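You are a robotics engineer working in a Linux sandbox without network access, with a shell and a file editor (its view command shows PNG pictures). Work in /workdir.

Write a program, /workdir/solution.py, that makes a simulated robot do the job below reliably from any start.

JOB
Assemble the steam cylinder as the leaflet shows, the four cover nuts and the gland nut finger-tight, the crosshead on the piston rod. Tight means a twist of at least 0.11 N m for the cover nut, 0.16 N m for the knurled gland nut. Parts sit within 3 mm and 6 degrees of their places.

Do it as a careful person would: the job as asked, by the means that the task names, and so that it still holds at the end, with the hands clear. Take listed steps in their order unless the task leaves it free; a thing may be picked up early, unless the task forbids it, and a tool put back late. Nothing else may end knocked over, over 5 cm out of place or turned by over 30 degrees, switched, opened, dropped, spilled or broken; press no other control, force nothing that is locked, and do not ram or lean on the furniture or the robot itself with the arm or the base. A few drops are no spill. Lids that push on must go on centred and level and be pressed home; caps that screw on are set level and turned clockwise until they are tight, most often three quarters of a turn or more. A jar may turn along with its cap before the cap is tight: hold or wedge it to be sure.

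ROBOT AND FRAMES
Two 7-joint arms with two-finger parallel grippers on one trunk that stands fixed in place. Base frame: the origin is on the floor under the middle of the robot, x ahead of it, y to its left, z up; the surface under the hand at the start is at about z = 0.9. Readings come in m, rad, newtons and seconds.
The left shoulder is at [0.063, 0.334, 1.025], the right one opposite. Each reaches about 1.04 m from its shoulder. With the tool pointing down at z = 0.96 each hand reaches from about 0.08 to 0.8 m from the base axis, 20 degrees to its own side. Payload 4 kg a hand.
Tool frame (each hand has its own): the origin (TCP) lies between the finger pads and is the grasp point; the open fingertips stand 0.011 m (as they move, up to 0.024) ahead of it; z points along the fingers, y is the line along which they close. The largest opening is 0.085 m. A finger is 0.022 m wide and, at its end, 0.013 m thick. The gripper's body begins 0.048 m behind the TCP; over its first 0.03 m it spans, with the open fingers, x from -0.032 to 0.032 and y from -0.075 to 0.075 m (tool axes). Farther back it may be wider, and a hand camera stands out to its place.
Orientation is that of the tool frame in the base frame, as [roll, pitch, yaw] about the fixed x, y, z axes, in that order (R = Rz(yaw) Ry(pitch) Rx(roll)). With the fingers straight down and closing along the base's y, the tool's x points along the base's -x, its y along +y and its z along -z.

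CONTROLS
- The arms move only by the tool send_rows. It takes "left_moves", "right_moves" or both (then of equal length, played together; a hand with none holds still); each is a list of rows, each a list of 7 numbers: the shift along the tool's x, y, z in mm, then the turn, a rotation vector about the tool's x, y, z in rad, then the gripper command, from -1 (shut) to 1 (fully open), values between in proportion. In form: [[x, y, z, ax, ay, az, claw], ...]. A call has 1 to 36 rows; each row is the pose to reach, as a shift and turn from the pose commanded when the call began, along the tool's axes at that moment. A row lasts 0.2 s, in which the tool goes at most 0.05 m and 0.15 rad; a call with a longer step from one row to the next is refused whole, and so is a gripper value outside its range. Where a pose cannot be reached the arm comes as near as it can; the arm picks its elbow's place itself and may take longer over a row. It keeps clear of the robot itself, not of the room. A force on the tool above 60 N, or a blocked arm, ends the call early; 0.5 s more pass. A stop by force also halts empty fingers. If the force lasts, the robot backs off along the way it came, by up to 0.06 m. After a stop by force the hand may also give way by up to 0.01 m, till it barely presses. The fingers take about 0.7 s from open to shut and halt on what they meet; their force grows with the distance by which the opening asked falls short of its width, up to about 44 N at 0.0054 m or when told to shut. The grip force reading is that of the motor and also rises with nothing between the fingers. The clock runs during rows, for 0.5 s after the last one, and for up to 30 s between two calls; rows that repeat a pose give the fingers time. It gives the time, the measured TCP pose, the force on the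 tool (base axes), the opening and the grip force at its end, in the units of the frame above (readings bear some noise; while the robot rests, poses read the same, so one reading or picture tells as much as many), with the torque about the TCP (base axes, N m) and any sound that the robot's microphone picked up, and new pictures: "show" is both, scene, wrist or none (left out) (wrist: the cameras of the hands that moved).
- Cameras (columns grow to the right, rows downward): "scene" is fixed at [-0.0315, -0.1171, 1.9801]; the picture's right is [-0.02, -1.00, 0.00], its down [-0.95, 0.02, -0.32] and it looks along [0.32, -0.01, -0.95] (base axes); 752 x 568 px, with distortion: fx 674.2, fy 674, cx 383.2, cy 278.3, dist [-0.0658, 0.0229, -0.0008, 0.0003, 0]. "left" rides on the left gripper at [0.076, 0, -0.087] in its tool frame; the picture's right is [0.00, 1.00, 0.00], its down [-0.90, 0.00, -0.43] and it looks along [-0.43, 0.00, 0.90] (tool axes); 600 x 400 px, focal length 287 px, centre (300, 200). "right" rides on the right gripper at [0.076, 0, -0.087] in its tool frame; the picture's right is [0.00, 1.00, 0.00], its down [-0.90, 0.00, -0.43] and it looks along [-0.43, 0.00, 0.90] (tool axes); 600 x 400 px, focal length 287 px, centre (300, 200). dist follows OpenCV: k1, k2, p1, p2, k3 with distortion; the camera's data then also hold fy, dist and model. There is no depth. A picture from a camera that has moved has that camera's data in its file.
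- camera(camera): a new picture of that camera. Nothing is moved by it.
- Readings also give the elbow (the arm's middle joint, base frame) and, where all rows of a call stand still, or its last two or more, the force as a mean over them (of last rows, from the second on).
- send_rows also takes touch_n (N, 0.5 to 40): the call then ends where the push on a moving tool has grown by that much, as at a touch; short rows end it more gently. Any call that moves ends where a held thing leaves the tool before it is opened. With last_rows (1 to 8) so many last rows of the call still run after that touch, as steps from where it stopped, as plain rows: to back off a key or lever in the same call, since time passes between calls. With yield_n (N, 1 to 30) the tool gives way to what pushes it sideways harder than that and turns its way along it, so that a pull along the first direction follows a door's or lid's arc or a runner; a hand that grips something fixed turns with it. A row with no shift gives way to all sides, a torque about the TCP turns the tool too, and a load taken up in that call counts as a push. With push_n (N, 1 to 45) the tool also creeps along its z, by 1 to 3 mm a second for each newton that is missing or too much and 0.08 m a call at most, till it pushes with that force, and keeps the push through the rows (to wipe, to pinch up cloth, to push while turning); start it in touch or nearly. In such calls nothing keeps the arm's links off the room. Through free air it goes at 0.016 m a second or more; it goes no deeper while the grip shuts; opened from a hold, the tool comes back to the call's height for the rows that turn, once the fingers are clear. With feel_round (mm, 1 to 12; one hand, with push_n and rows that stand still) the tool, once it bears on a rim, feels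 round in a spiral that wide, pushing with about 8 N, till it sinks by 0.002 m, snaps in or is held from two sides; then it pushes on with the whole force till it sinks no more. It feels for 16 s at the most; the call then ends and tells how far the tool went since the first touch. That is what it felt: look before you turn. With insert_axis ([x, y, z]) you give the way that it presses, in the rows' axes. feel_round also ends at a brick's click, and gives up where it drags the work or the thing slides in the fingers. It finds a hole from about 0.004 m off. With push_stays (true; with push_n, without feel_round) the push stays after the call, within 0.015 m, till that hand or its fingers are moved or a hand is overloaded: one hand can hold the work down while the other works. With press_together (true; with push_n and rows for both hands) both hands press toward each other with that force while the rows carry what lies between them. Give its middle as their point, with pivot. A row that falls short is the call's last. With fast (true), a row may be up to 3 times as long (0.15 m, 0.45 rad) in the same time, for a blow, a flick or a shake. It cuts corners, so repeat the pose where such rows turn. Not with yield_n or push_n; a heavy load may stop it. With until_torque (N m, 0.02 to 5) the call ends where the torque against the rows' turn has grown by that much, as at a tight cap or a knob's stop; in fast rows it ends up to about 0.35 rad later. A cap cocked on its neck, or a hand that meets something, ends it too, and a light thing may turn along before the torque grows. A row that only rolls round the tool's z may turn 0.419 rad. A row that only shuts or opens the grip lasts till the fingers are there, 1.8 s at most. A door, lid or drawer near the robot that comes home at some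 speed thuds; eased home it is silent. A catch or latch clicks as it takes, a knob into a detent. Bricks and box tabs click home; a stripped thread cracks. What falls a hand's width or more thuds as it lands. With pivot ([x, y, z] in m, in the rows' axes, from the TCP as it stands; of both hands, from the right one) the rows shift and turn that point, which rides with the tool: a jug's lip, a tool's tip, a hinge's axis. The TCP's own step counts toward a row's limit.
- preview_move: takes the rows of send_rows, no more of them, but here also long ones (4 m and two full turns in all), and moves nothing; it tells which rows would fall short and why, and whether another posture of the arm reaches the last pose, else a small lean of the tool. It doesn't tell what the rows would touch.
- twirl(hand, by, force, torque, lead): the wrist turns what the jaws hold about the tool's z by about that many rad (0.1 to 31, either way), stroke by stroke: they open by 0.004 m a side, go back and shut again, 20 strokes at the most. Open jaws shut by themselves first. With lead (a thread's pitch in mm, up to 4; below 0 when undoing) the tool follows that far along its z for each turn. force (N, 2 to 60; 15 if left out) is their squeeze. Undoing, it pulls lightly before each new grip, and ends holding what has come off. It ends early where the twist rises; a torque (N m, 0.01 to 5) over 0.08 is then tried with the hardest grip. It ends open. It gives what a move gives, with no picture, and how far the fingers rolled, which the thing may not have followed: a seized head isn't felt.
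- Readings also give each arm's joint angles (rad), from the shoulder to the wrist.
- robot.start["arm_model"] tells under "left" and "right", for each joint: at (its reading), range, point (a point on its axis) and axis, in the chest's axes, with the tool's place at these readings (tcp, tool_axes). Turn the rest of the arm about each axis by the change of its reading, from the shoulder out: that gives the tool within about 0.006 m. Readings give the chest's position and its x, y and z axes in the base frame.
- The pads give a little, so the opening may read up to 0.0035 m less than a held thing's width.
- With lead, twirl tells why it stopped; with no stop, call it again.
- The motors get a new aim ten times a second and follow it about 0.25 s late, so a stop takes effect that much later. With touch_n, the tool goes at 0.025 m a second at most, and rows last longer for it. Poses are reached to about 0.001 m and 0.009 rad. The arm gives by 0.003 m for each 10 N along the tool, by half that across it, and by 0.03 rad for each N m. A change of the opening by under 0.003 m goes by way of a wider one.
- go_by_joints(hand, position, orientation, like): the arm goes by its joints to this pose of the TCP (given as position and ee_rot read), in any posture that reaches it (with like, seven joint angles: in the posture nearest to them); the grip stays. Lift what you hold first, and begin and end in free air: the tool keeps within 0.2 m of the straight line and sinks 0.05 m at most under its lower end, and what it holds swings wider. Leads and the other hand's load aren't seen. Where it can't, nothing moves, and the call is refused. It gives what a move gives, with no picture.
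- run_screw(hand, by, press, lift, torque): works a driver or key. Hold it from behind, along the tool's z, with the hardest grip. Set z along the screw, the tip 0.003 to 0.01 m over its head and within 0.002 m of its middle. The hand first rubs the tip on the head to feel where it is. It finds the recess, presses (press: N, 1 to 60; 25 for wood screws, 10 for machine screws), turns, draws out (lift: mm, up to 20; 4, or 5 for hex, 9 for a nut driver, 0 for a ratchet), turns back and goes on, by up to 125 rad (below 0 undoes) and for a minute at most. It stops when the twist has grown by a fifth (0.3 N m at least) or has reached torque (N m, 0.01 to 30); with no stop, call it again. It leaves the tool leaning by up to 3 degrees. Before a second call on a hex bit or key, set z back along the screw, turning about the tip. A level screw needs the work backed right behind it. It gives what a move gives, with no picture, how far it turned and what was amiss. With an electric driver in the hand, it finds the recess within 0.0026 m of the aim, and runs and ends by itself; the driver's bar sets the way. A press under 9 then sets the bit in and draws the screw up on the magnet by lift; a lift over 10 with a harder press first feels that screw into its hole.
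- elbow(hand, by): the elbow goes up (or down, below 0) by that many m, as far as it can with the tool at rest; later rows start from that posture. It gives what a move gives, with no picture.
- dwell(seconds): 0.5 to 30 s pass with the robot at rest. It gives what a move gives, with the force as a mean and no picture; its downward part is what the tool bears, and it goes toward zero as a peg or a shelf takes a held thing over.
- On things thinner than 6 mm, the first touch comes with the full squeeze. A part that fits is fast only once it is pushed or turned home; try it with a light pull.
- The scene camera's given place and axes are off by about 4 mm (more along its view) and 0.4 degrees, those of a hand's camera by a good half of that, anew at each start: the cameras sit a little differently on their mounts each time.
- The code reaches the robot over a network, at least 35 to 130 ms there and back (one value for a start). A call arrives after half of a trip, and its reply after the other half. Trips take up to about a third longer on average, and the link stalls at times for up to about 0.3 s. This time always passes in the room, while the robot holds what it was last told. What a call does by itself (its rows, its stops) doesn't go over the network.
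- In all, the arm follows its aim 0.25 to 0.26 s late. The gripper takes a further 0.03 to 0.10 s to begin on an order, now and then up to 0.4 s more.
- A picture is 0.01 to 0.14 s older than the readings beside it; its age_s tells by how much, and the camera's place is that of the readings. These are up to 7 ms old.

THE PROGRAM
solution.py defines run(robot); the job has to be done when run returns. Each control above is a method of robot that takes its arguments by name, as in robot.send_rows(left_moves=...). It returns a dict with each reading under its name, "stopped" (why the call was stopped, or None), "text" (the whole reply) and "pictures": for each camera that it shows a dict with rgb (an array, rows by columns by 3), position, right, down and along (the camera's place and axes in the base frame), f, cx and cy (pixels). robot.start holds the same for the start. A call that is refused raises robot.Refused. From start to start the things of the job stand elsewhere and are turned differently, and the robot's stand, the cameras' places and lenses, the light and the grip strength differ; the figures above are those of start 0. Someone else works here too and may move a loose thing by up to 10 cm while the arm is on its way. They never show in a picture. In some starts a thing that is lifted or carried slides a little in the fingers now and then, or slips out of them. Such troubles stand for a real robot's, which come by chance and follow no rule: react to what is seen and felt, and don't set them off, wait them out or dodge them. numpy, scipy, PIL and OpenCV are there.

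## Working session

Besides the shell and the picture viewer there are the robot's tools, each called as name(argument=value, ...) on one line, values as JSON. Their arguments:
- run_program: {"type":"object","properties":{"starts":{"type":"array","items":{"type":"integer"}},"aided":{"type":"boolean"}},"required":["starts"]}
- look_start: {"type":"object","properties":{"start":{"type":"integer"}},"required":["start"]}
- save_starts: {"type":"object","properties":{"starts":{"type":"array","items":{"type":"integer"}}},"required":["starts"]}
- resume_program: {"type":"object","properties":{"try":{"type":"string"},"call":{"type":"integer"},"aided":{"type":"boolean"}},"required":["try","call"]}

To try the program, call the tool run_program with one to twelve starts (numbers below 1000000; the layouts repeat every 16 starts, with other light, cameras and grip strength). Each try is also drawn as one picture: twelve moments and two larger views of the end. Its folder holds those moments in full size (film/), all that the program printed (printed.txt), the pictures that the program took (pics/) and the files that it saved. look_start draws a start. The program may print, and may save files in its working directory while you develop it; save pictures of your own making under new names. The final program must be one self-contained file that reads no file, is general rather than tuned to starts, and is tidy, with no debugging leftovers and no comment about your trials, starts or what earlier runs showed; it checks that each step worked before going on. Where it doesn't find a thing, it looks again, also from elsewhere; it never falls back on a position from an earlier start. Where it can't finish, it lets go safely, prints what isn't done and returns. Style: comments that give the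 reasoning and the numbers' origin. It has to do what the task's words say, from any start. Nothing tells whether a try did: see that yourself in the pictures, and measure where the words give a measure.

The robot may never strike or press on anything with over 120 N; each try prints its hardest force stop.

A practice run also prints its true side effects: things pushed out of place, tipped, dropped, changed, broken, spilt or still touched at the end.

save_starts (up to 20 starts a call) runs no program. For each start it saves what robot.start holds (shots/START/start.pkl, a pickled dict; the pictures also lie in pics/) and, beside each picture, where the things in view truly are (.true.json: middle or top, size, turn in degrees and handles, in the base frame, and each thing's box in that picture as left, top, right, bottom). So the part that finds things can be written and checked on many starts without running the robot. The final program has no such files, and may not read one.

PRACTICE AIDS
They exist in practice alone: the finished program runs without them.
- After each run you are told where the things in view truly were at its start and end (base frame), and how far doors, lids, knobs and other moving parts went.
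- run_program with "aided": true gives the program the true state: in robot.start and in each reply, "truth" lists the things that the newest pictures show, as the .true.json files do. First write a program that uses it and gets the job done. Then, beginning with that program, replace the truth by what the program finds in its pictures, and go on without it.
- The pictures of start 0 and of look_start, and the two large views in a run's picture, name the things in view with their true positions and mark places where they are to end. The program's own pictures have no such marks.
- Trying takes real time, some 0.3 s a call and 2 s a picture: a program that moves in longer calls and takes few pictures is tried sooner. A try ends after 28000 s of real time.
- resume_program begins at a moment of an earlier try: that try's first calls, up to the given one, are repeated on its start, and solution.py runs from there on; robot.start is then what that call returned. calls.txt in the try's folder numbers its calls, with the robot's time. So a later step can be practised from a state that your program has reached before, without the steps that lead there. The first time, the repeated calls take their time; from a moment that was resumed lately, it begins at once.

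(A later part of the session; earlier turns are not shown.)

run_program(starts=[815,816,817,818,819,820,821,822,823,827,829,845])

```text
start 815: the simulator could not run this start; take another

start 816: the program ran to its end; ended at 1375 s after 812 calls; force stops 0; side effects: none; picture: runs/061_start816/film.png
truly, at the start (base frame, m): piston with rod middle [0.52, -0.01, 0.972], turned 79.0 degrees; copper gasket middle [0.308, 0.263, 0.915], turned -93.0 degrees; back cover middle [0.509, 0.263, 0.922], turned 39.0 degrees; neck bush middle [0.303, -0.117, 0.912], turned 125.0 degrees; packing ring middle [0.529, 0.057, 0.904], turned 37.0 degrees; packing ring middle [0.423, 0.0, 0.911], turned 14.0 degrees; crosshead middle [0.36, -0.299, 0.927], turned -66.0 degrees; cover nut middle [0.28, 0.039, 0.904], turned 175.0 degrees; cover nut middle [0.287, -0.216, 0.912], turned -142.0 degrees; cover nut middle [0.276, -0.452, 0.904], turned 173.0 degrees; cover nut middle [0.269, 0.114, 0.904], turned 29.0 degrees; knurled gland nut middle [0.335, -0.395, 0.908], turned 69.0 degrees; cylinder leaflet middle [0.502, -0.28, 1.033], turned -90.0 degrees; ink pad middle [0.686, -0.09, 0.908], turned -90.0 degrees; job card middle [0.686, 0.08, 0.9], turned -84.0 degrees; ear defenders middle [0.846, 0.06, 1.318], turned 90.0 degrees
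truly, at the end (base frame, m): copper gasket middle [0.406, 0.08, 1.001], turned -90.0 degrees; back cover middle [0.405, 0.08, 1.02], turned 0.0 degrees; crosshead middle [0.405, 0.08, 1.078], turned 90.0 degrees; cover nut middle [0.441, 0.115, 1.017], turned 59.0 degrees; cover nut middle [0.371, 0.115, 1.017], turned 145.0 degrees; cover nut middle [0.441, 0.045, 1.017], turned -154.0 degrees; cover nut middle [0.371, 0.045, 1.017], turned -179.0 degrees; knurled gland nut middle [0.405, 0.08, 1.041], turned -81.0 degrees; vice jaw middle [0.211, 0.52, 0.97], slid to 0.0 (shut 0.0, open 0.08); vice screw bar middle [0.136, 0.52, 0.946], turned to 0.0 degrees (shut 0.0, open 200.0); chip brush middle [0.386, -0.66, 0.908], turned 5.0 degrees
truly, parts that move: vice jaw slides from 0 (shut) to 80 (open) mm: 0 at the start, 0 to 0 on the way, 0 at the end; vice screw bar turns from 0 (shut) to 200 (open) degrees: 0 at the start, 0 to 0 on the way, 0 at the end; second fitting bench drawer slides from 0 (shut) to 445 (open) mm: 0 at the start, 0 to 0 on the way, 0 at the end; left fitting bench drawer slides from 0 (shut) to 445 (open) mm: 0 at the start, 0 to 0 on the way, 0 at the end
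done: finding the things
done: gasket
done: piston
done: room round the cylinder
trying again: the back cover is not where it was
done: back cover
done: cover nut 1
done: cover nut 2
done: cover nut 3
done: cover nut 4
done: neck bush
done: packing ring 1
done: packing ring 2
done: gland nut
done: crosshead

start 817: the program ran to its end; ended at 1312 s after 791 calls; force stops 0; side effects: none; picture: runs/061_start817/film.png
truly, at the start (base frame, m): piston with rod middle [0.539, 0.337, 0.972], turned -7.0 degrees; copper gasket middle [0.261, 0.41, 0.915], turned -90.0 degrees; back cover middle [0.472, 0.562, 0.922], turned -148.0 degrees; neck bush middle [0.372, 0.127, 0.904], turned 166.0 degrees; packing ring middle [0.491, 0.151, 0.904], turned -44.0 degrees; packing ring middle [0.481, 0.203, 0.904], turned 169.0 degrees; crosshead middle [0.222, -0.3, 0.927], turned 2.0 degrees; cover nut middle [0.326, -0.01, 0.904], turned 100.0 degrees; cover nut middle [0.307, 0.045, 0.912], turned -120.0 degrees; cover nut middle [0.242, 0.235, 0.904], turned -115.0 degrees; cylinder leaflet middle [0.452, -0.13, 1.033], turned -90.0 degrees; rubber stamp middle [0.636, -0.07, 0.939], turned -90.0 degrees; ink pad middle [0.636, 0.06, 0.908], turned -90.0 degrees; pipe wrench middle [0.803, -0.07, 1.241], turned -161.0 degrees; job card middle [0.636, 0.23, 0.9], turned -84.0 degrees; ear defenders middle [0.796, 0.21, 1.318], turned 90.0 degrees
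truly, at the end (base frame, m): back cover middle [0.355, 0.23, 1.02], turned 180.0 degrees; crosshead middle [0.355, 0.23, 1.078], turned 90.0 degrees; cover nut middle [0.321, 0.265, 1.017], turned -95.0 degrees; cover nut middle [0.321, 0.195, 1.017], turned -61.0 degrees; cover nut middle [0.391, 0.195, 1.017], turned 147.0 degrees; knurled gland nut middle [0.355, 0.23, 1.041], turned -111.0 degrees; vice jaw middle [0.161, 0.67, 0.97], slid to 0.0 (shut 0.0, open 0.08); chip brush middle [0.336, -0.51, 0.908], turned 5.0 degrees; safety goggles middle [0.286, -0.77, 0.937], turned -80.0 degrees; bench grinder wheels middle [0.536, -0.77, 1.025], turned to 0.0 degrees (shut 0.0, open 180.0)
truly, parts that move: second fitting bench drawer slides from 0 (shut) to 445 (open) mm: 0 at the start, 0 to 0 on the way, 0 at the end; bench grinder wheels turns from 0 (shut) to 180 (open) degrees: 0 at the start, 0 to 0 on the way, 0 at the end; vice jaw slides from 0 (shut) to 80 (open) mm: 0 at the start, 0 to 0 on the way, 0 at the end; left fitting bench drawer slides from 0 (shut) to 445 (open) mm: 0 at the start, 0 to 0 on the way, 0 at the end; vice screw bar turns from 0 (shut) to 200 (open) degrees: 0 at the start, 0 to 0 on the way, 0 at the end
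done: finding the things
done: gasket
done: piston
done: room round the cylinder
done: back cover
done: cover nut 1
done: cover nut 2
done: cover nut 3
done: cover nut 4
done: neck bush
done: packing ring 1
done: packing ring 2
done: gland nut
done: crosshead

start 818: the program ran to its end; ended at 1586 s after 853 calls; force stops 0; side effects: none; picture: runs/061_start818/film.png
truly, at the start (base frame, m): piston with rod middle [0.489, 0.339, 0.972], turned -61.0 degrees; copper gasket middle [0.261, 0.41, 0.915], turned -90.0 degrees; back cover middle [0.472, 0.594, 0.922], turned -6.0 degrees; neck bush middle [0.305, -0.206, 0.904], turned -103.0 degrees; packing ring middle [0.209, 0.218, 0.904], turned 24.0 degrees; packing ring middle [0.321, -0.151, 0.904], turned 133.0 degrees; crosshead middle [0.338, 0.048, 0.926], turned -1.0 degrees; cover nut middle [0.207, 0.138, 0.904], turned 96.0 degrees; cover nut middle [0.264, -0.083, 0.912], turned 154.0 degrees; cover nut middle [0.369, 0.149, 0.909], turned -84.0 degrees; knurled gland nut middle [0.251, -0.181, 0.908], turned -94.0 degrees; cylinder leaflet middle [0.456, -0.132, 1.033], turned -91.0 degrees; rubber stamp middle [0.636, -0.07, 0.939], turned -90.0 degrees; ink pad middle [0.636, 0.06, 0.908], turned -90.0 degrees; job card middle [0.636, 0.23, 0.9], turned -84.0 degrees; pipe wrench middle [0.803, -0.07, 1.241], turned -161.0 degrees
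truly, at the end (base frame, m): copper gasket middle [0.357, 0.23, 1.001], turned 180.0 degrees; back cover middle [0.356, 0.229, 1.02], turned -90.0 degrees; crosshead middle [0.356, 0.229, 1.078], turned 90.0 degrees; cover nut middle [0.321, 0.195, 1.017], turned 180.0 degrees; cover nut middle [0.321, 0.265, 1.017], turned 142.0 degrees; cover nut middle [0.391, 0.265, 1.017], turned -77.0 degrees; cover nut middle [0.391, 0.195, 1.017], turned -93.0 degrees; knurled gland nut middle [0.356, 0.229, 1.041], turned 101.0 degrees; vice jaw middle [0.161, 0.67, 0.97], slid to 0.0 (shut 0.0, open 0.08); vice screw bar middle [0.086, 0.67, 0.946], turned to 0.0 degrees (shut 0.0, open 200.0); chip brush middle [0.336, -0.51, 0.908], turned 5.0 degrees; safety goggles middle [0.286, -0.77, 0.937], turned -80.0 degrees; bench grinder wheels middle [0.536, -0.77, 1.025], turned to 0.0 degrees (shut 0.0, open 180.0)
truly, parts that move: left fitting bench drawer slides from 0 (shut) to 445 (open) mm: 0 at the start, 0 to 0 on the way, 0 at the end; vice jaw slides from 0 (shut) to 80 (open) mm: 0 at the start, 0 to 0 on the way, 0 at the end; bench grinder wheels turns from 0 (shut) to 180 (open) degrees: 0 at the start, 0 to 0 on the way, 0 at the end; second fitting bench drawer slides from 0 (shut) to 445 (open) mm: 0 at the start, 0 to 0 on the way, 0 at the end; vice screw bar turns from 0 (shut) to 200 (open) degrees: 0 at the start, 0 to 0 on the way, 0 at the end
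done: finding the things
done: gasket
done: piston
trying again: the left arm was stopped on its way: stopped in row 13 (left hand): the held thing left the tool; the commanded pose is now the measured one
done: room round the cylinder
done: back cover
trying again: the fingers shut to 0 mm on the cover nut
done: cover nut 1
done: cover nut 2
done: cover nut 3
done: cover nut 4
done: neck bush
done: packing ring 1
done: packing ring 2
done: gland nut
done: crosshead

start 819: the program ran to its end; ended at 1227 s after 782 calls; force stops 0; side effects: none; picture: runs/061_start819/film.png
truly, at the start (base frame, m): piston with rod middle [0.654, 0.279, 0.972], turned 107.0 degrees; copper gasket middle [0.411, 0.36, 0.915], turned -90.0 degrees; back cover middle [0.52, 0.538, 0.922], turned 75.0 degrees; neck bush middle [0.39, 0.126, 0.904], turned 162.0 degrees; packing ring middle [0.386, 0.213, 0.904], turned -58.0 degrees; packing ring middle [0.39, 0.01, 0.912], turned -38.0 degrees; crosshead middle [0.36, -0.236, 0.927], turned -153.0 degrees; cover nut middle [0.403, -0.079, 0.912], turned -176.0 degrees; cover nut middle [0.599, 0.073, 0.904], turned -40.0 degrees; cover nut middle [0.476, -0.125, 0.904], turned 2.0 degrees; cover nut middle [0.501, 0.07, 0.904], turned -126.0 degrees; knurled gland nut middle [0.424, -0.198, 0.908], turned -90.0 degrees; cylinder leaflet middle [0.602, -0.18, 1.033], turned -90.0 degrees; second fitting bench drawer middle [0.518, -0.123, 0.777], slid to 0.0 (shut 0.0, open 0.445)
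truly, at the end (base frame, m): back cover middle [0.507, 0.18, 1.02], turned 0.0 degrees; crosshead middle [0.506, 0.18, 1.078], turned -90.0 degrees; cover nut middle [0.471, 0.215, 1.017], turned 146.0 degrees; cover nut middle [0.471, 0.145, 1.017], turned 1.0 degrees; cover nut middle [0.541, 0.145, 1.017], turned 143.0 degrees; cover nut middle [0.541, 0.215, 1.017], turned -63.0 degrees; knurled gland nut middle [0.507, 0.18, 1.041], turned 135.0 degrees; vice jaw middle [0.311, 0.62, 0.97], slid to 0.0 (shut 0.0, open 0.08); vice screw bar middle [0.236, 0.62, 0.946], turned to 0.0 degrees (shut 0.0, open 200.0); chip brush middle [0.486, -0.56, 0.908], turned 5.0 degrees; safety goggles middle [0.436, -0.82, 0.937], turned -80.0 degrees
truly, parts that move: second fitting bench drawer slides from 0 (shut) to 445 (open) mm: 0 at the start, 0 to 0 on the way, 0 at the end; vice jaw slides from 0 (shut) to 80 (open) mm: 0 at the start, 0 to 0 on the way, 0 at the end; left fitting bench drawer slides from 0 (shut) to 445 (open) mm: 0 at the start, 0 to 0 on the way, 0 at the end; vice screw bar turns from 0 (shut) to 200 (open) degrees: 0 at the start, 0 to 0 on the way, 0 at the end
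done: finding the things
done: gasket
done: piston
done: room round the cylinder
done: back cover
done: cover nut 1
done: cover nut 2
done: cover nut 3
done: cover nut 4
done: neck bush
done: packing ring 1
done: packing ring 2
done: gland nut
done: crosshead

start 820: the program ran to its end; ended at 1385 s after 802 calls; force stops 0; side effects: none; picture: runs/061_start820/film.png
truly, at the start (base frame, m): piston with rod middle [0.581, 0.219, 0.972], turned -134.0 degrees; copper gasket middle [0.311, 0.31, 0.915], turned -90.0 degrees; back cover middle [0.495, 0.417, 0.922], turned 144.0 degrees; neck bush middle [0.411, 0.262, 0.904], turned -63.0 degrees; packing ring middle [0.428, 0.02, 0.904], turned -156.0 degrees; packing ring middle [0.34, -0.291, 0.904], turned -12.0 degrees; crosshead middle [0.349, -0.22, 0.935], turned 61.0 degrees; cover nut middle [0.496, 0.235, 0.904], turned -168.0 degrees; cover nut middle [0.533, 0.107, 0.904], turned 172.0 degrees; cover nut middle [0.374, -0.149, 0.904], turned -129.0 degrees; cover nut middle [0.25, 0.03, 0.904], turned 10.0 degrees; knurled gland nut middle [0.279, -0.329, 0.908], turned 87.0 degrees; cylinder leaflet middle [0.502, -0.23, 1.033], turned -90.0 degrees; job card middle [0.686, 0.13, 0.9], turned -84.0 degrees; second fitting bench drawer middle [0.417, -0.173, 0.777], slid to 0.0 (shut 0.0, open 0.445); ink pad middle [0.686, -0.04, 0.908], turned -90.0 degrees
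truly, at the end (base frame, m): copper gasket middle [0.406, 0.129, 1.001], turned -90.0 degrees; back cover middle [0.405, 0.129, 1.02], turned 90.0 degrees; crosshead middle [0.406, 0.129, 1.078], turned 90.0 degrees; cover nut middle [0.371, 0.095, 1.017], turned 179.0 degrees; cover nut middle [0.441, 0.165, 1.017], turned -64.0 degrees; cover nut middle [0.441, 0.095, 1.017], turned 87.0 degrees; cover nut middle [0.371, 0.165, 1.017], turned -95.0 degrees; knurled gland nut middle [0.405, 0.129, 1.041], turned -81.0 degrees; vice jaw middle [0.211, 0.57, 0.97], slid to 0.0 (shut 0.0, open 0.08); vice screw bar middle [0.136, 0.57, 0.946], turned to 0.0 degrees (shut 0.0, open 200.0); chip brush middle [0.386, -0.61, 0.908], turned 5.0 degrees; safety goggles middle [0.336, -0.87, 0.937], turned -80.0 degrees
truly, parts that move: second fitting bench drawer slides from 0 (shut) to 445 (open) mm: 0 at the start, 0 to 0 on the way, 0 at the end; left fitting bench drawer slides from 0 (shut) to 445 (open) mm: 0 at the start, 0 to 0 on the way, 0 at the end; vice jaw slides from 0 (shut) to 80 (open) mm: 0 at the start, 0 to 0 on the way, 0 at the end; vice screw bar turns from 0 (shut) to 200 (open) degrees: 0 at the start, 0 to 0 on the way, 0 at the end
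done: finding the things
done: gasket
done: piston
done: room round the cylinder
done: back cover
done: cover nut 1
done: cover nut 2
done: cover nut 3
done: cover nut 4
done: neck bush
done: packing ring 1
done: packing ring 2
done: gland nut
done: crosshead

start 821: the program ran to its end; ended at 1389 s after 803 calls; force stops 0; side effects: none; picture: runs/061_start821/film.png
truly, at the start (base frame, m): piston with rod middle [0.642, 0.25, 0.972], turned -154.0 degrees; copper gasket middle [0.347, 0.258, 0.915], turned -92.0 degrees; back cover middle [0.54, 0.383, 0.922], turned 81.0 degrees; neck bush middle [0.311, 0.139, 0.904], turned -127.0 degrees; packing ring middle [0.606, 0.02, 0.904], turned 138.0 degrees; packing ring middle [0.414, -0.316, 0.904], turned -171.0 degrees; crosshead middle [0.396, -0.258, 0.935], turned 37.0 degrees; cover nut middle [0.425, -0.155, 0.904], turned 111.0 degrees; cover nut middle [0.389, 0.147, 0.914], turned -33.0 degrees; cover nut middle [0.342, -0.175, 0.912], turned 24.0 degrees; cover nut middle [0.389, -0.419, 0.904], turned -169.0 degrees; knurled gland nut middle [0.318, -0.333, 0.908], turned 143.0 degrees; cylinder leaflet middle [0.552, -0.28, 1.033], turned -90.0 degrees; vice jaw middle [0.261, 0.52, 0.97], slid to 0.0 (shut 0.0, open 0.08); second fitting bench drawer middle [0.467, -0.223, 0.777], slid to 0.0 (shut 0.0, open 0.445)
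truly, at the end (base frame, m): copper gasket middle [0.456, 0.08, 1.001], turned -90.0 degrees; back cover middle [0.457, 0.08, 1.02], turned 0.0 degrees; crosshead middle [0.456, 0.08, 1.078], turned 90.0 degrees; cover nut middle [0.421, 0.045, 1.017], turned -60.0 degrees; cover nut middle [0.491, 0.115, 1.017], turned 118.0 degrees; cover nut middle [0.421, 0.115, 1.017], turned -35.0 degrees; cover nut middle [0.491, 0.045, 1.017], turned -95.0 degrees; knurled gland nut middle [0.457, 0.08, 1.041], turned -107.0 degrees; vice jaw middle [0.261, 0.52, 0.97], slid to 0.0 (shut 0.0, open 0.08); vice screw bar middle [0.186, 0.52, 0.946], turned to 0.0 degrees (shut 0.0, open 200.0)
truly, parts that move: vice jaw slides from 0 (shut) to 80 (open) mm: 0 at the start, 0 to 0 on the way, 0 at the end; second fitting bench drawer slides from 0 (shut) to 445 (open) mm: 0 at the start, 0 to 0 on the way, 0 at the end; vice screw bar turns from 0 (shut) to 200 (open) degrees: 0 at the start, 0 to 0 on the way, 0 at the end
done: finding the things
done: gasket
done: piston
done: room round the cylinder
done: back cover
done: cover nut 1
done: cover nut 2
done: cover nut 3
done: cover nut 4
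done: neck bush
done: packing ring 1
done: packing ring 2
done: gland nut
done: crosshead

start 822: the program ran to its end; ended at 1367 s after 783 calls; force stops 0; side effects: none; picture: runs/061_start822/film.png
truly, at the start (base frame, m): piston with rod middle [0.469, 0.219, 0.972], turned 120.0 degrees; copper gasket middle [0.261, 0.31, 0.915], turned -90.0 degrees; back cover middle [0.474, 0.381, 0.922], turned -13.0 degrees; neck bush middle [0.204, 0.058, 0.904], turned 138.0 degrees; packing ring middle [0.231, 0.207, 0.904], turned -102.0 degrees; packing ring middle [0.297, -0.317, 0.904], turned 102.0 degrees; crosshead middle [0.303, -0.248, 0.927], turned 86.0 degrees; cover nut middle [0.245, -0.164, 0.912], turned 145.0 degrees; cover nut middle [0.353, 0.057, 0.914], turned -125.0 degrees; cover nut middle [0.209, 0.143, 0.904], turned 81.0 degrees; cover nut middle [0.291, -0.388, 0.904], turned -132.0 degrees; knurled gland nut middle [0.204, -0.288, 0.908], turned 102.0 degrees; cylinder leaflet middle [0.452, -0.23, 1.033], turned -90.0 degrees; job card middle [0.636, 0.13, 0.9], turned -84.0 degrees; ink pad middle [0.636, -0.04, 0.908], turned -90.0 degrees; rubber stamp middle [0.636, -0.17, 0.939], turned -90.0 degrees
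truly, at the end (base frame, m): copper gasket middle [0.356, 0.129, 1.001], turned -90.0 degrees; back cover middle [0.356, 0.131, 1.02], turned -90.0 degrees; crosshead middle [0.356, 0.13, 1.078], turned 90.0 degrees; cover nut middle [0.321, 0.165, 1.017], turned 86.0 degrees; cover nut middle [0.391, 0.165, 1.017], turned -63.0 degrees; cover nut middle [0.321, 0.095, 1.017], turned 0.0 degrees; cover nut middle [0.391, 0.095, 1.017], turned -34.0 degrees; knurled gland nut middle [0.356, 0.131, 1.041], turned -133.0 degrees; vice jaw middle [0.161, 0.57, 0.97], slid to 0.0 (shut 0.0, open 0.08); chip brush middle [0.336, -0.61, 0.908], turned 5.0 degrees; safety goggles middle [0.286, -0.87, 0.937], turned -80.0 degrees
truly, parts that move: vice jaw slides from 0 (shut) to 80 (open) mm: 0 at the start, 0 to 0 on the way, 0 at the end; second fitting bench drawer slides from 0 (shut) to 445 (open) mm: 0 at the start, 0 to 0 on the way, 0 at the end; left fitting bench drawer slides from 0 (shut) to 445 (open) mm: 0 at the start, 0 to 0 on the way, 0 at the end; vice screw bar turns from 0 (shut) to 200 (open) degrees: 0 at the start, 0 to 0 on the way, 0 at the end
done: finding the things
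done: gasket
done: piston
done: room round the cylinder
done: back cover
done: cover nut 1
done: cover nut 2
done: cover nut 3
done: cover nut 4
done: neck bush
done: packing ring 1
done: packing ring 2
done: gland nut
done: crosshead

start 823: the program ran to its end; ended at 1432 s after 873 calls; force stops 0; side effects: none; picture: runs/061_start823/film.png
truly, at the start (base frame, m): piston with rod middle [0.533, 0.244, 0.972], turned -40.0 degrees; copper gasket middle [0.302, 0.358, 0.915], turned -86.0 degrees; back cover middle [0.478, 0.39, 0.922], turned 5.0 degrees; neck bush middle [0.43, 0.107, 0.914], turned -158.0 degrees; packing ring middle [0.259, 0.223, 0.904], turned -67.0 degrees; packing ring middle [0.359, -0.035, 0.912], turned -162.0 degrees; crosshead middle [0.334, -0.144, 0.935], turned -90.0 degrees; cover nut middle [0.272, 0.169, 0.904], turned -138.0 degrees; cover nut middle [0.381, 0.072, 0.904], turned -116.0 degrees; cover nut middle [0.304, -0.045, 0.912], turned -105.0 degrees; cover nut middle [0.287, -0.005, 0.912], turned -120.0 degrees; knurled gland nut middle [0.305, -0.311, 0.908], turned -164.0 degrees; cylinder leaflet middle [0.502, -0.18, 1.033], turned -90.0 degrees; second fitting bench drawer middle [0.418, -0.123, 0.777], slid to 0.0 (shut 0.0, open 0.445); rubber stamp middle [0.686, -0.12, 0.939], turned -90.0 degrees; ink pad middle [0.686, 0.01, 0.908], turned -90.0 degrees
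truly, at the end (base frame, m): copper gasket middle [0.405, 0.179, 1.001], turned -90.0 degrees; back cover middle [0.405, 0.18, 1.02], turned -90.0 degrees; crosshead middle [0.405, 0.18, 1.078], turned -90.0 degrees; cover nut middle [0.441, 0.215, 1.017], turned 119.0 degrees; cover nut middle [0.371, 0.145, 1.017], turned -59.0 degrees; cover nut middle [0.441, 0.145, 1.017], turned -92.0 degrees; cover nut middle [0.371, 0.215, 1.017], turned 148.0 degrees; knurled gland nut middle [0.405, 0.18, 1.041], turned -75.0 degrees; vice jaw middle [0.211, 0.62, 0.97], slid to 0.0 (shut 0.0, open 0.08); vice screw bar middle [0.136, 0.62, 0.946], turned to 0.0 degrees (shut 0.0, open 200.0); chip brush middle [0.386, -0.56, 0.908], turned 5.0 degrees; safety goggles middle [0.336, -0.82, 0.937], turned -80.0 degrees
truly, parts that move: second fitting bench drawer slides from 0 (shut) to 445 (open) mm: 0 at the start, 0 to 0 on the way, 0 at the end; vice jaw slides from 0 (shut) to 80 (open) mm: 0 at the start, 0 to 0 on the way, 0 at the end; left fitting bench drawer slides from 0 (shut) to 445 (open) mm: 0 at the start, 0 to 0 on the way, 0 at the end; vice screw bar turns from 0 (shut) to 200 (open) degrees: 0 at the start, 0 to 0 on the way, 0 at the end; third fitting bench drawer slides from 0 (shut) to 445 (open) mm: 0 at the start, 0 to 0 on the way, 0 at the end
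done: finding the things
done: gasket
trying again: the piston does not sit in its place
done: piston
trying again: the left arm was stopped on its way: stopped in row 9 (left hand): the held thing left the tool; the commanded pose is now the measured one
done: room round the cylinder
done: back cover
done: cover nut 1
done: cover nut 2
done: cover nut 3
done: cover nut 4
done: neck bush
done: packing ring 1
trying again: the packing ring has slipped out of the fingers
done: packing ring 2
done: gland nut
done: crosshead

start 827: the program ran to its end; ended at 1826 s after 940 calls; force stops 0; side effects: none; picture: runs/061_start827/film.png
truly, at the start (base frame, m): piston with rod middle [0.537, 0.268, 0.972], turned 158.0 degrees; copper gasket middle [0.257, 0.41, 0.915], turned -88.0 degrees; back cover middle [0.414, 0.459, 0.922], turned -166.0 degrees; neck bush middle [0.388, 0.159, 0.914], turned -105.0 degrees; packing ring middle [0.247, 0.284, 0.904], turned 134.0 degrees; packing ring middle [0.464, 0.291, 0.904], turned -169.0 degrees; crosshead middle [0.251, -0.179, 0.927], turned -82.0 degrees; cover nut middle [0.434, 0.111, 0.904], turned -131.0 degrees; cover nut middle [0.445, 0.167, 0.904], turned -101.0 degrees; cover nut middle [0.223, 0.151, 0.904], turned 53.0 degrees; knurled gland nut middle [0.232, -0.299, 0.908], turned -150.0 degrees; cylinder leaflet middle [0.452, -0.13, 1.033], turned -90.0 degrees; rubber stamp middle [0.636, -0.07, 0.939], turned -90.0 degrees; ink pad middle [0.636, 0.06, 0.908], turned -90.0 degrees; second fitting bench drawer middle [0.368, -0.073, 0.777], slid to 0.0 (shut 0.0, open 0.445); pipe wrench middle [0.803, -0.07, 1.241], turned -161.0 degrees
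truly, at the end (base frame, m): back cover middle [0.356, 0.23, 1.02], turned 180.0 degrees; crosshead middle [0.357, 0.23, 1.078], turned -90.0 degrees; cover nut middle [0.321, 0.195, 1.017], turned -122.0 degrees; cover nut middle [0.391, 0.195, 1.017], turned -154.0 degrees; cover nut middle [0.321, 0.265, 1.017], turned 145.0 degrees; cover nut middle [0.391, 0.265, 1.017], turned -62.0 degrees; knurled gland nut middle [0.356, 0.23, 1.041], turned -17.0 degrees; vice jaw middle [0.161, 0.67, 0.97], slid to 0.0 (shut 0.0, open 0.08); vice screw bar middle [0.086, 0.67, 0.946], turned to 0.0 degrees (shut 0.0, open 200.0); chip brush middle [0.336, -0.51, 0.908], turned 5.0 degrees; safety goggles middle [0.286, -0.77, 0.937], turned -80.0 degrees
truly, parts that move: second fitting bench drawer slides from 0 (shut) to 445 (open) mm: 0 at the start, 0 to 0 on the way, 0 at the end; bench grinder wheels turns from 0 (shut) to 180 (open) degrees: 0 at the start, 0 to 0 on the way, 0 at the end; left fitting bench drawer slides from 0 (shut) to 445 (open) mm: 0 at the start, 0 to 0 on the way, 0 at the end; vice jaw slides from 0 (shut) to 80 (open) mm: 0 at the start, 0 to 0 on the way, 0 at the end; vice screw bar turns from 0 (shut) to 200 (open) degrees: 0 at the start, 0 to 0 on the way, 0 at the end
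done: finding the things
done: gasket
done: piston
trying again: the cover nut is not where it was
done: room round the cylinder
done: back cover
done: cover nut 1
done: cover nut 2
done: cover nut 3
done: cover nut 4
done: neck bush
done: packing ring 1
trying again: the packing ring has slipped out of the fingers
done: packing ring 2
done: gland nut
trying again: the crosshead has slipped out of the fingers
done: crosshead

start 829: the program ran to its end; ended at 1550 s after 869 calls; force stops 0; side effects: none; picture: runs/061_start829/film.png
truly, at the start (base frame, m): piston with rod middle [0.544, 0.007, 0.972], turned 99.0 degrees; copper gasket middle [0.311, 0.21, 0.915], turned -90.0 degrees; back cover middle [0.52, 0.341, 0.922], turned -129.0 degrees; neck bush middle [0.525, 0.103, 0.904], turned 15.0 degrees; packing ring middle [0.294, 0.079, 0.904], turned 85.0 degrees; packing ring middle [0.267, -0.033, 0.904], turned -32.0 degrees; crosshead middle [0.312, -0.447, 0.927], turned 14.0 degrees; cover nut middle [0.468, -0.051, 0.909], turned -70.0 degrees; cover nut middle [0.441, 0.097, 0.914], turned -92.0 degrees; cover nut middle [0.309, -0.236, 0.912], turned 14.0 degrees; cover nut middle [0.313, -0.323, 0.912], turned 91.0 degrees; knurled gland nut middle [0.318, -0.378, 0.908], turned 6.0 degrees; cylinder leaflet middle [0.502, -0.33, 1.033], turned -90.0 degrees; job card middle [0.686, 0.03, 0.9], turned -84.0 degrees
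truly, at the end (base frame, m): copper gasket middle [0.406, 0.029, 1.001], turned -90.0 degrees; back cover middle [0.405, 0.03, 1.02], turned 90.0 degrees; crosshead middle [0.406, 0.029, 1.078], turned 90.0 degrees; cover nut middle [0.441, 0.065, 1.017], turned -1.0 degrees; cover nut middle [0.371, -0.005, 1.017], turned 61.0 degrees; cover nut middle [0.371, 0.065, 1.017], turned -153.0 degrees; cover nut middle [0.441, -0.005, 1.017], turned 148.0 degrees; knurled gland nut middle [0.405, 0.03, 1.041], turned -25.0 degrees; vice jaw middle [0.211, 0.47, 0.97], slid to 0.0 (shut 0.0, open 0.08); vice screw bar middle [0.136, 0.47, 0.946], turned to 0.0 degrees (shut 0.0, open 200.0); chip brush middle [0.386, -0.71, 0.908], turned 5.0 degrees; cylinder leaflet middle [0.502, -0.33, 1.033], turned -90.0 degrees
truly, parts that move: vice jaw slides from 0 (shut) to 80 (open) mm: 0 at the start, 0 to 0 on the way, 0 at the end; vice screw bar turns from 0 (shut) to 200 (open) degrees: 0 at the start, 0 to 0 on the way, 0 at the end; second fitting bench drawer slides from 0 (shut) to 445 (open) mm: 0 at the start, 0 to 0 on the way, 0 at the end; left fitting bench drawer slides from 0 (shut) to 445 (open) mm: 0 at the start, 0 to 0 on the way, 0 at the end
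done: finding the things
done: gasket
done: piston
trying again: the left arm was stopped on its way: stopped in row 12 (left hand): the held thing left the tool; the commanded pose is now the measured one
done: room round the cylinder
trying again: the back cover has shifted or tipped in the fingers
done: back cover
done: cover nut 1
done: cover nut 2
done: cover nut 3
done: cover nut 4
done: neck bush
done: packing ring 1
done: packing ring 2
done: gland nut
done: crosshead

start 845: the program ran to its end; ended at 1699 s after 943 calls; force stops 0; side effects: none; picture: runs/061_start845/film.png
truly, at the start (base frame, m): piston with rod middle [0.544, 0.007, 0.972], turned 99.0 degrees; copper gasket middle [0.311, 0.21, 0.915], turned -90.0 degrees; back cover middle [0.52, 0.341, 0.922], turned -129.0 degrees; neck bush middle [0.525, 0.103, 0.904], turned 15.0 degrees; packing ring middle [0.294, 0.079, 0.904], turned 85.0 degrees; packing ring middle [0.267, -0.033, 0.904], turned -32.0 degrees; crosshead middle [0.312, -0.447, 0.927], turned 14.0 degrees; cover nut middle [0.468, -0.051, 0.909], turned -70.0 degrees; cover nut middle [0.309, -0.236, 0.912], turned 14.0 degrees; cover nut middle [0.313, -0.323, 0.912], turned 91.0 degrees; knurled gland nut middle [0.318, -0.378, 0.908], turned 6.0 degrees; cylinder leaflet middle [0.502, -0.33, 1.033], turned -90.0 degrees; job card middle [0.686, 0.03, 0.9], turned -84.0 degrees; ink pad middle [0.686, -0.14, 0.908], turned -90.0 degrees; ear defenders middle [0.846, 0.01, 1.318], turned 90.0 degrees; second fitting bench drawer middle [0.417, -0.273, 0.777], slid to 0.0 (shut 0.0, open 0.445)
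truly, at the end (base frame, m): copper gasket middle [0.405, 0.029, 1.001], turned -90.0 degrees; back cover middle [0.405, 0.03, 1.02], turned 180.0 degrees; crosshead middle [0.406, 0.03, 1.078], turned 90.0 degrees; cover nut middle [0.371, -0.005, 1.017], turned 122.0 degrees; cover nut middle [0.441, 0.065, 1.017], turned 119.0 degrees; cover nut middle [0.371, 0.065, 1.017], turned -152.0 degrees; cover nut middle [0.441, -0.005, 1.017], turned 27.0 degrees; knurled gland nut middle [0.405, 0.03, 1.041], turned 86.0 degrees; vice jaw middle [0.211, 0.47, 0.97], slid to 0.0 (shut 0.0, open 0.08); chip brush middle [0.386, -0.71, 0.908], turned 5.0 degrees; cylinder leaflet middle [0.502, -0.33, 1.033], turned -90.0 degrees
truly, parts that move: second fitting bench drawer slides from 0 (shut) to 445 (open) mm: 0 at the start, 0 to 0 on the way, 0 at the end; vice jaw slides from 0 (shut) to 80 (open) mm: 0 at the start, 0 to 0 on the way, 0 at the end; vice screw bar turns from 0 (shut) to 200 (open) degrees: 0 at the start, 0 to 0 on the way, 0 at the end; left fitting bench drawer slides from 0 (shut) to 445 (open) mm: 0 at the start, 0 to 0 on the way, 0 at the end
done: finding the things
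done: gasket
done: piston
trying again: the left arm was stopped on its way: stopped in row 8 (left hand): the held thing left the tool; the commanded pose is now the measured one
done: room round the cylinder
done: back cover
done: cover nut 1
done: cover nut 2
done: cover nut 3
done: cover nut 4
done: neck bush
done: packing ring 1
done: packing ring 2
trying again: the gland nut is not where it was
trying again: the gland nut has slipped out of the fingers
done: gland nut
done: crosshead
```

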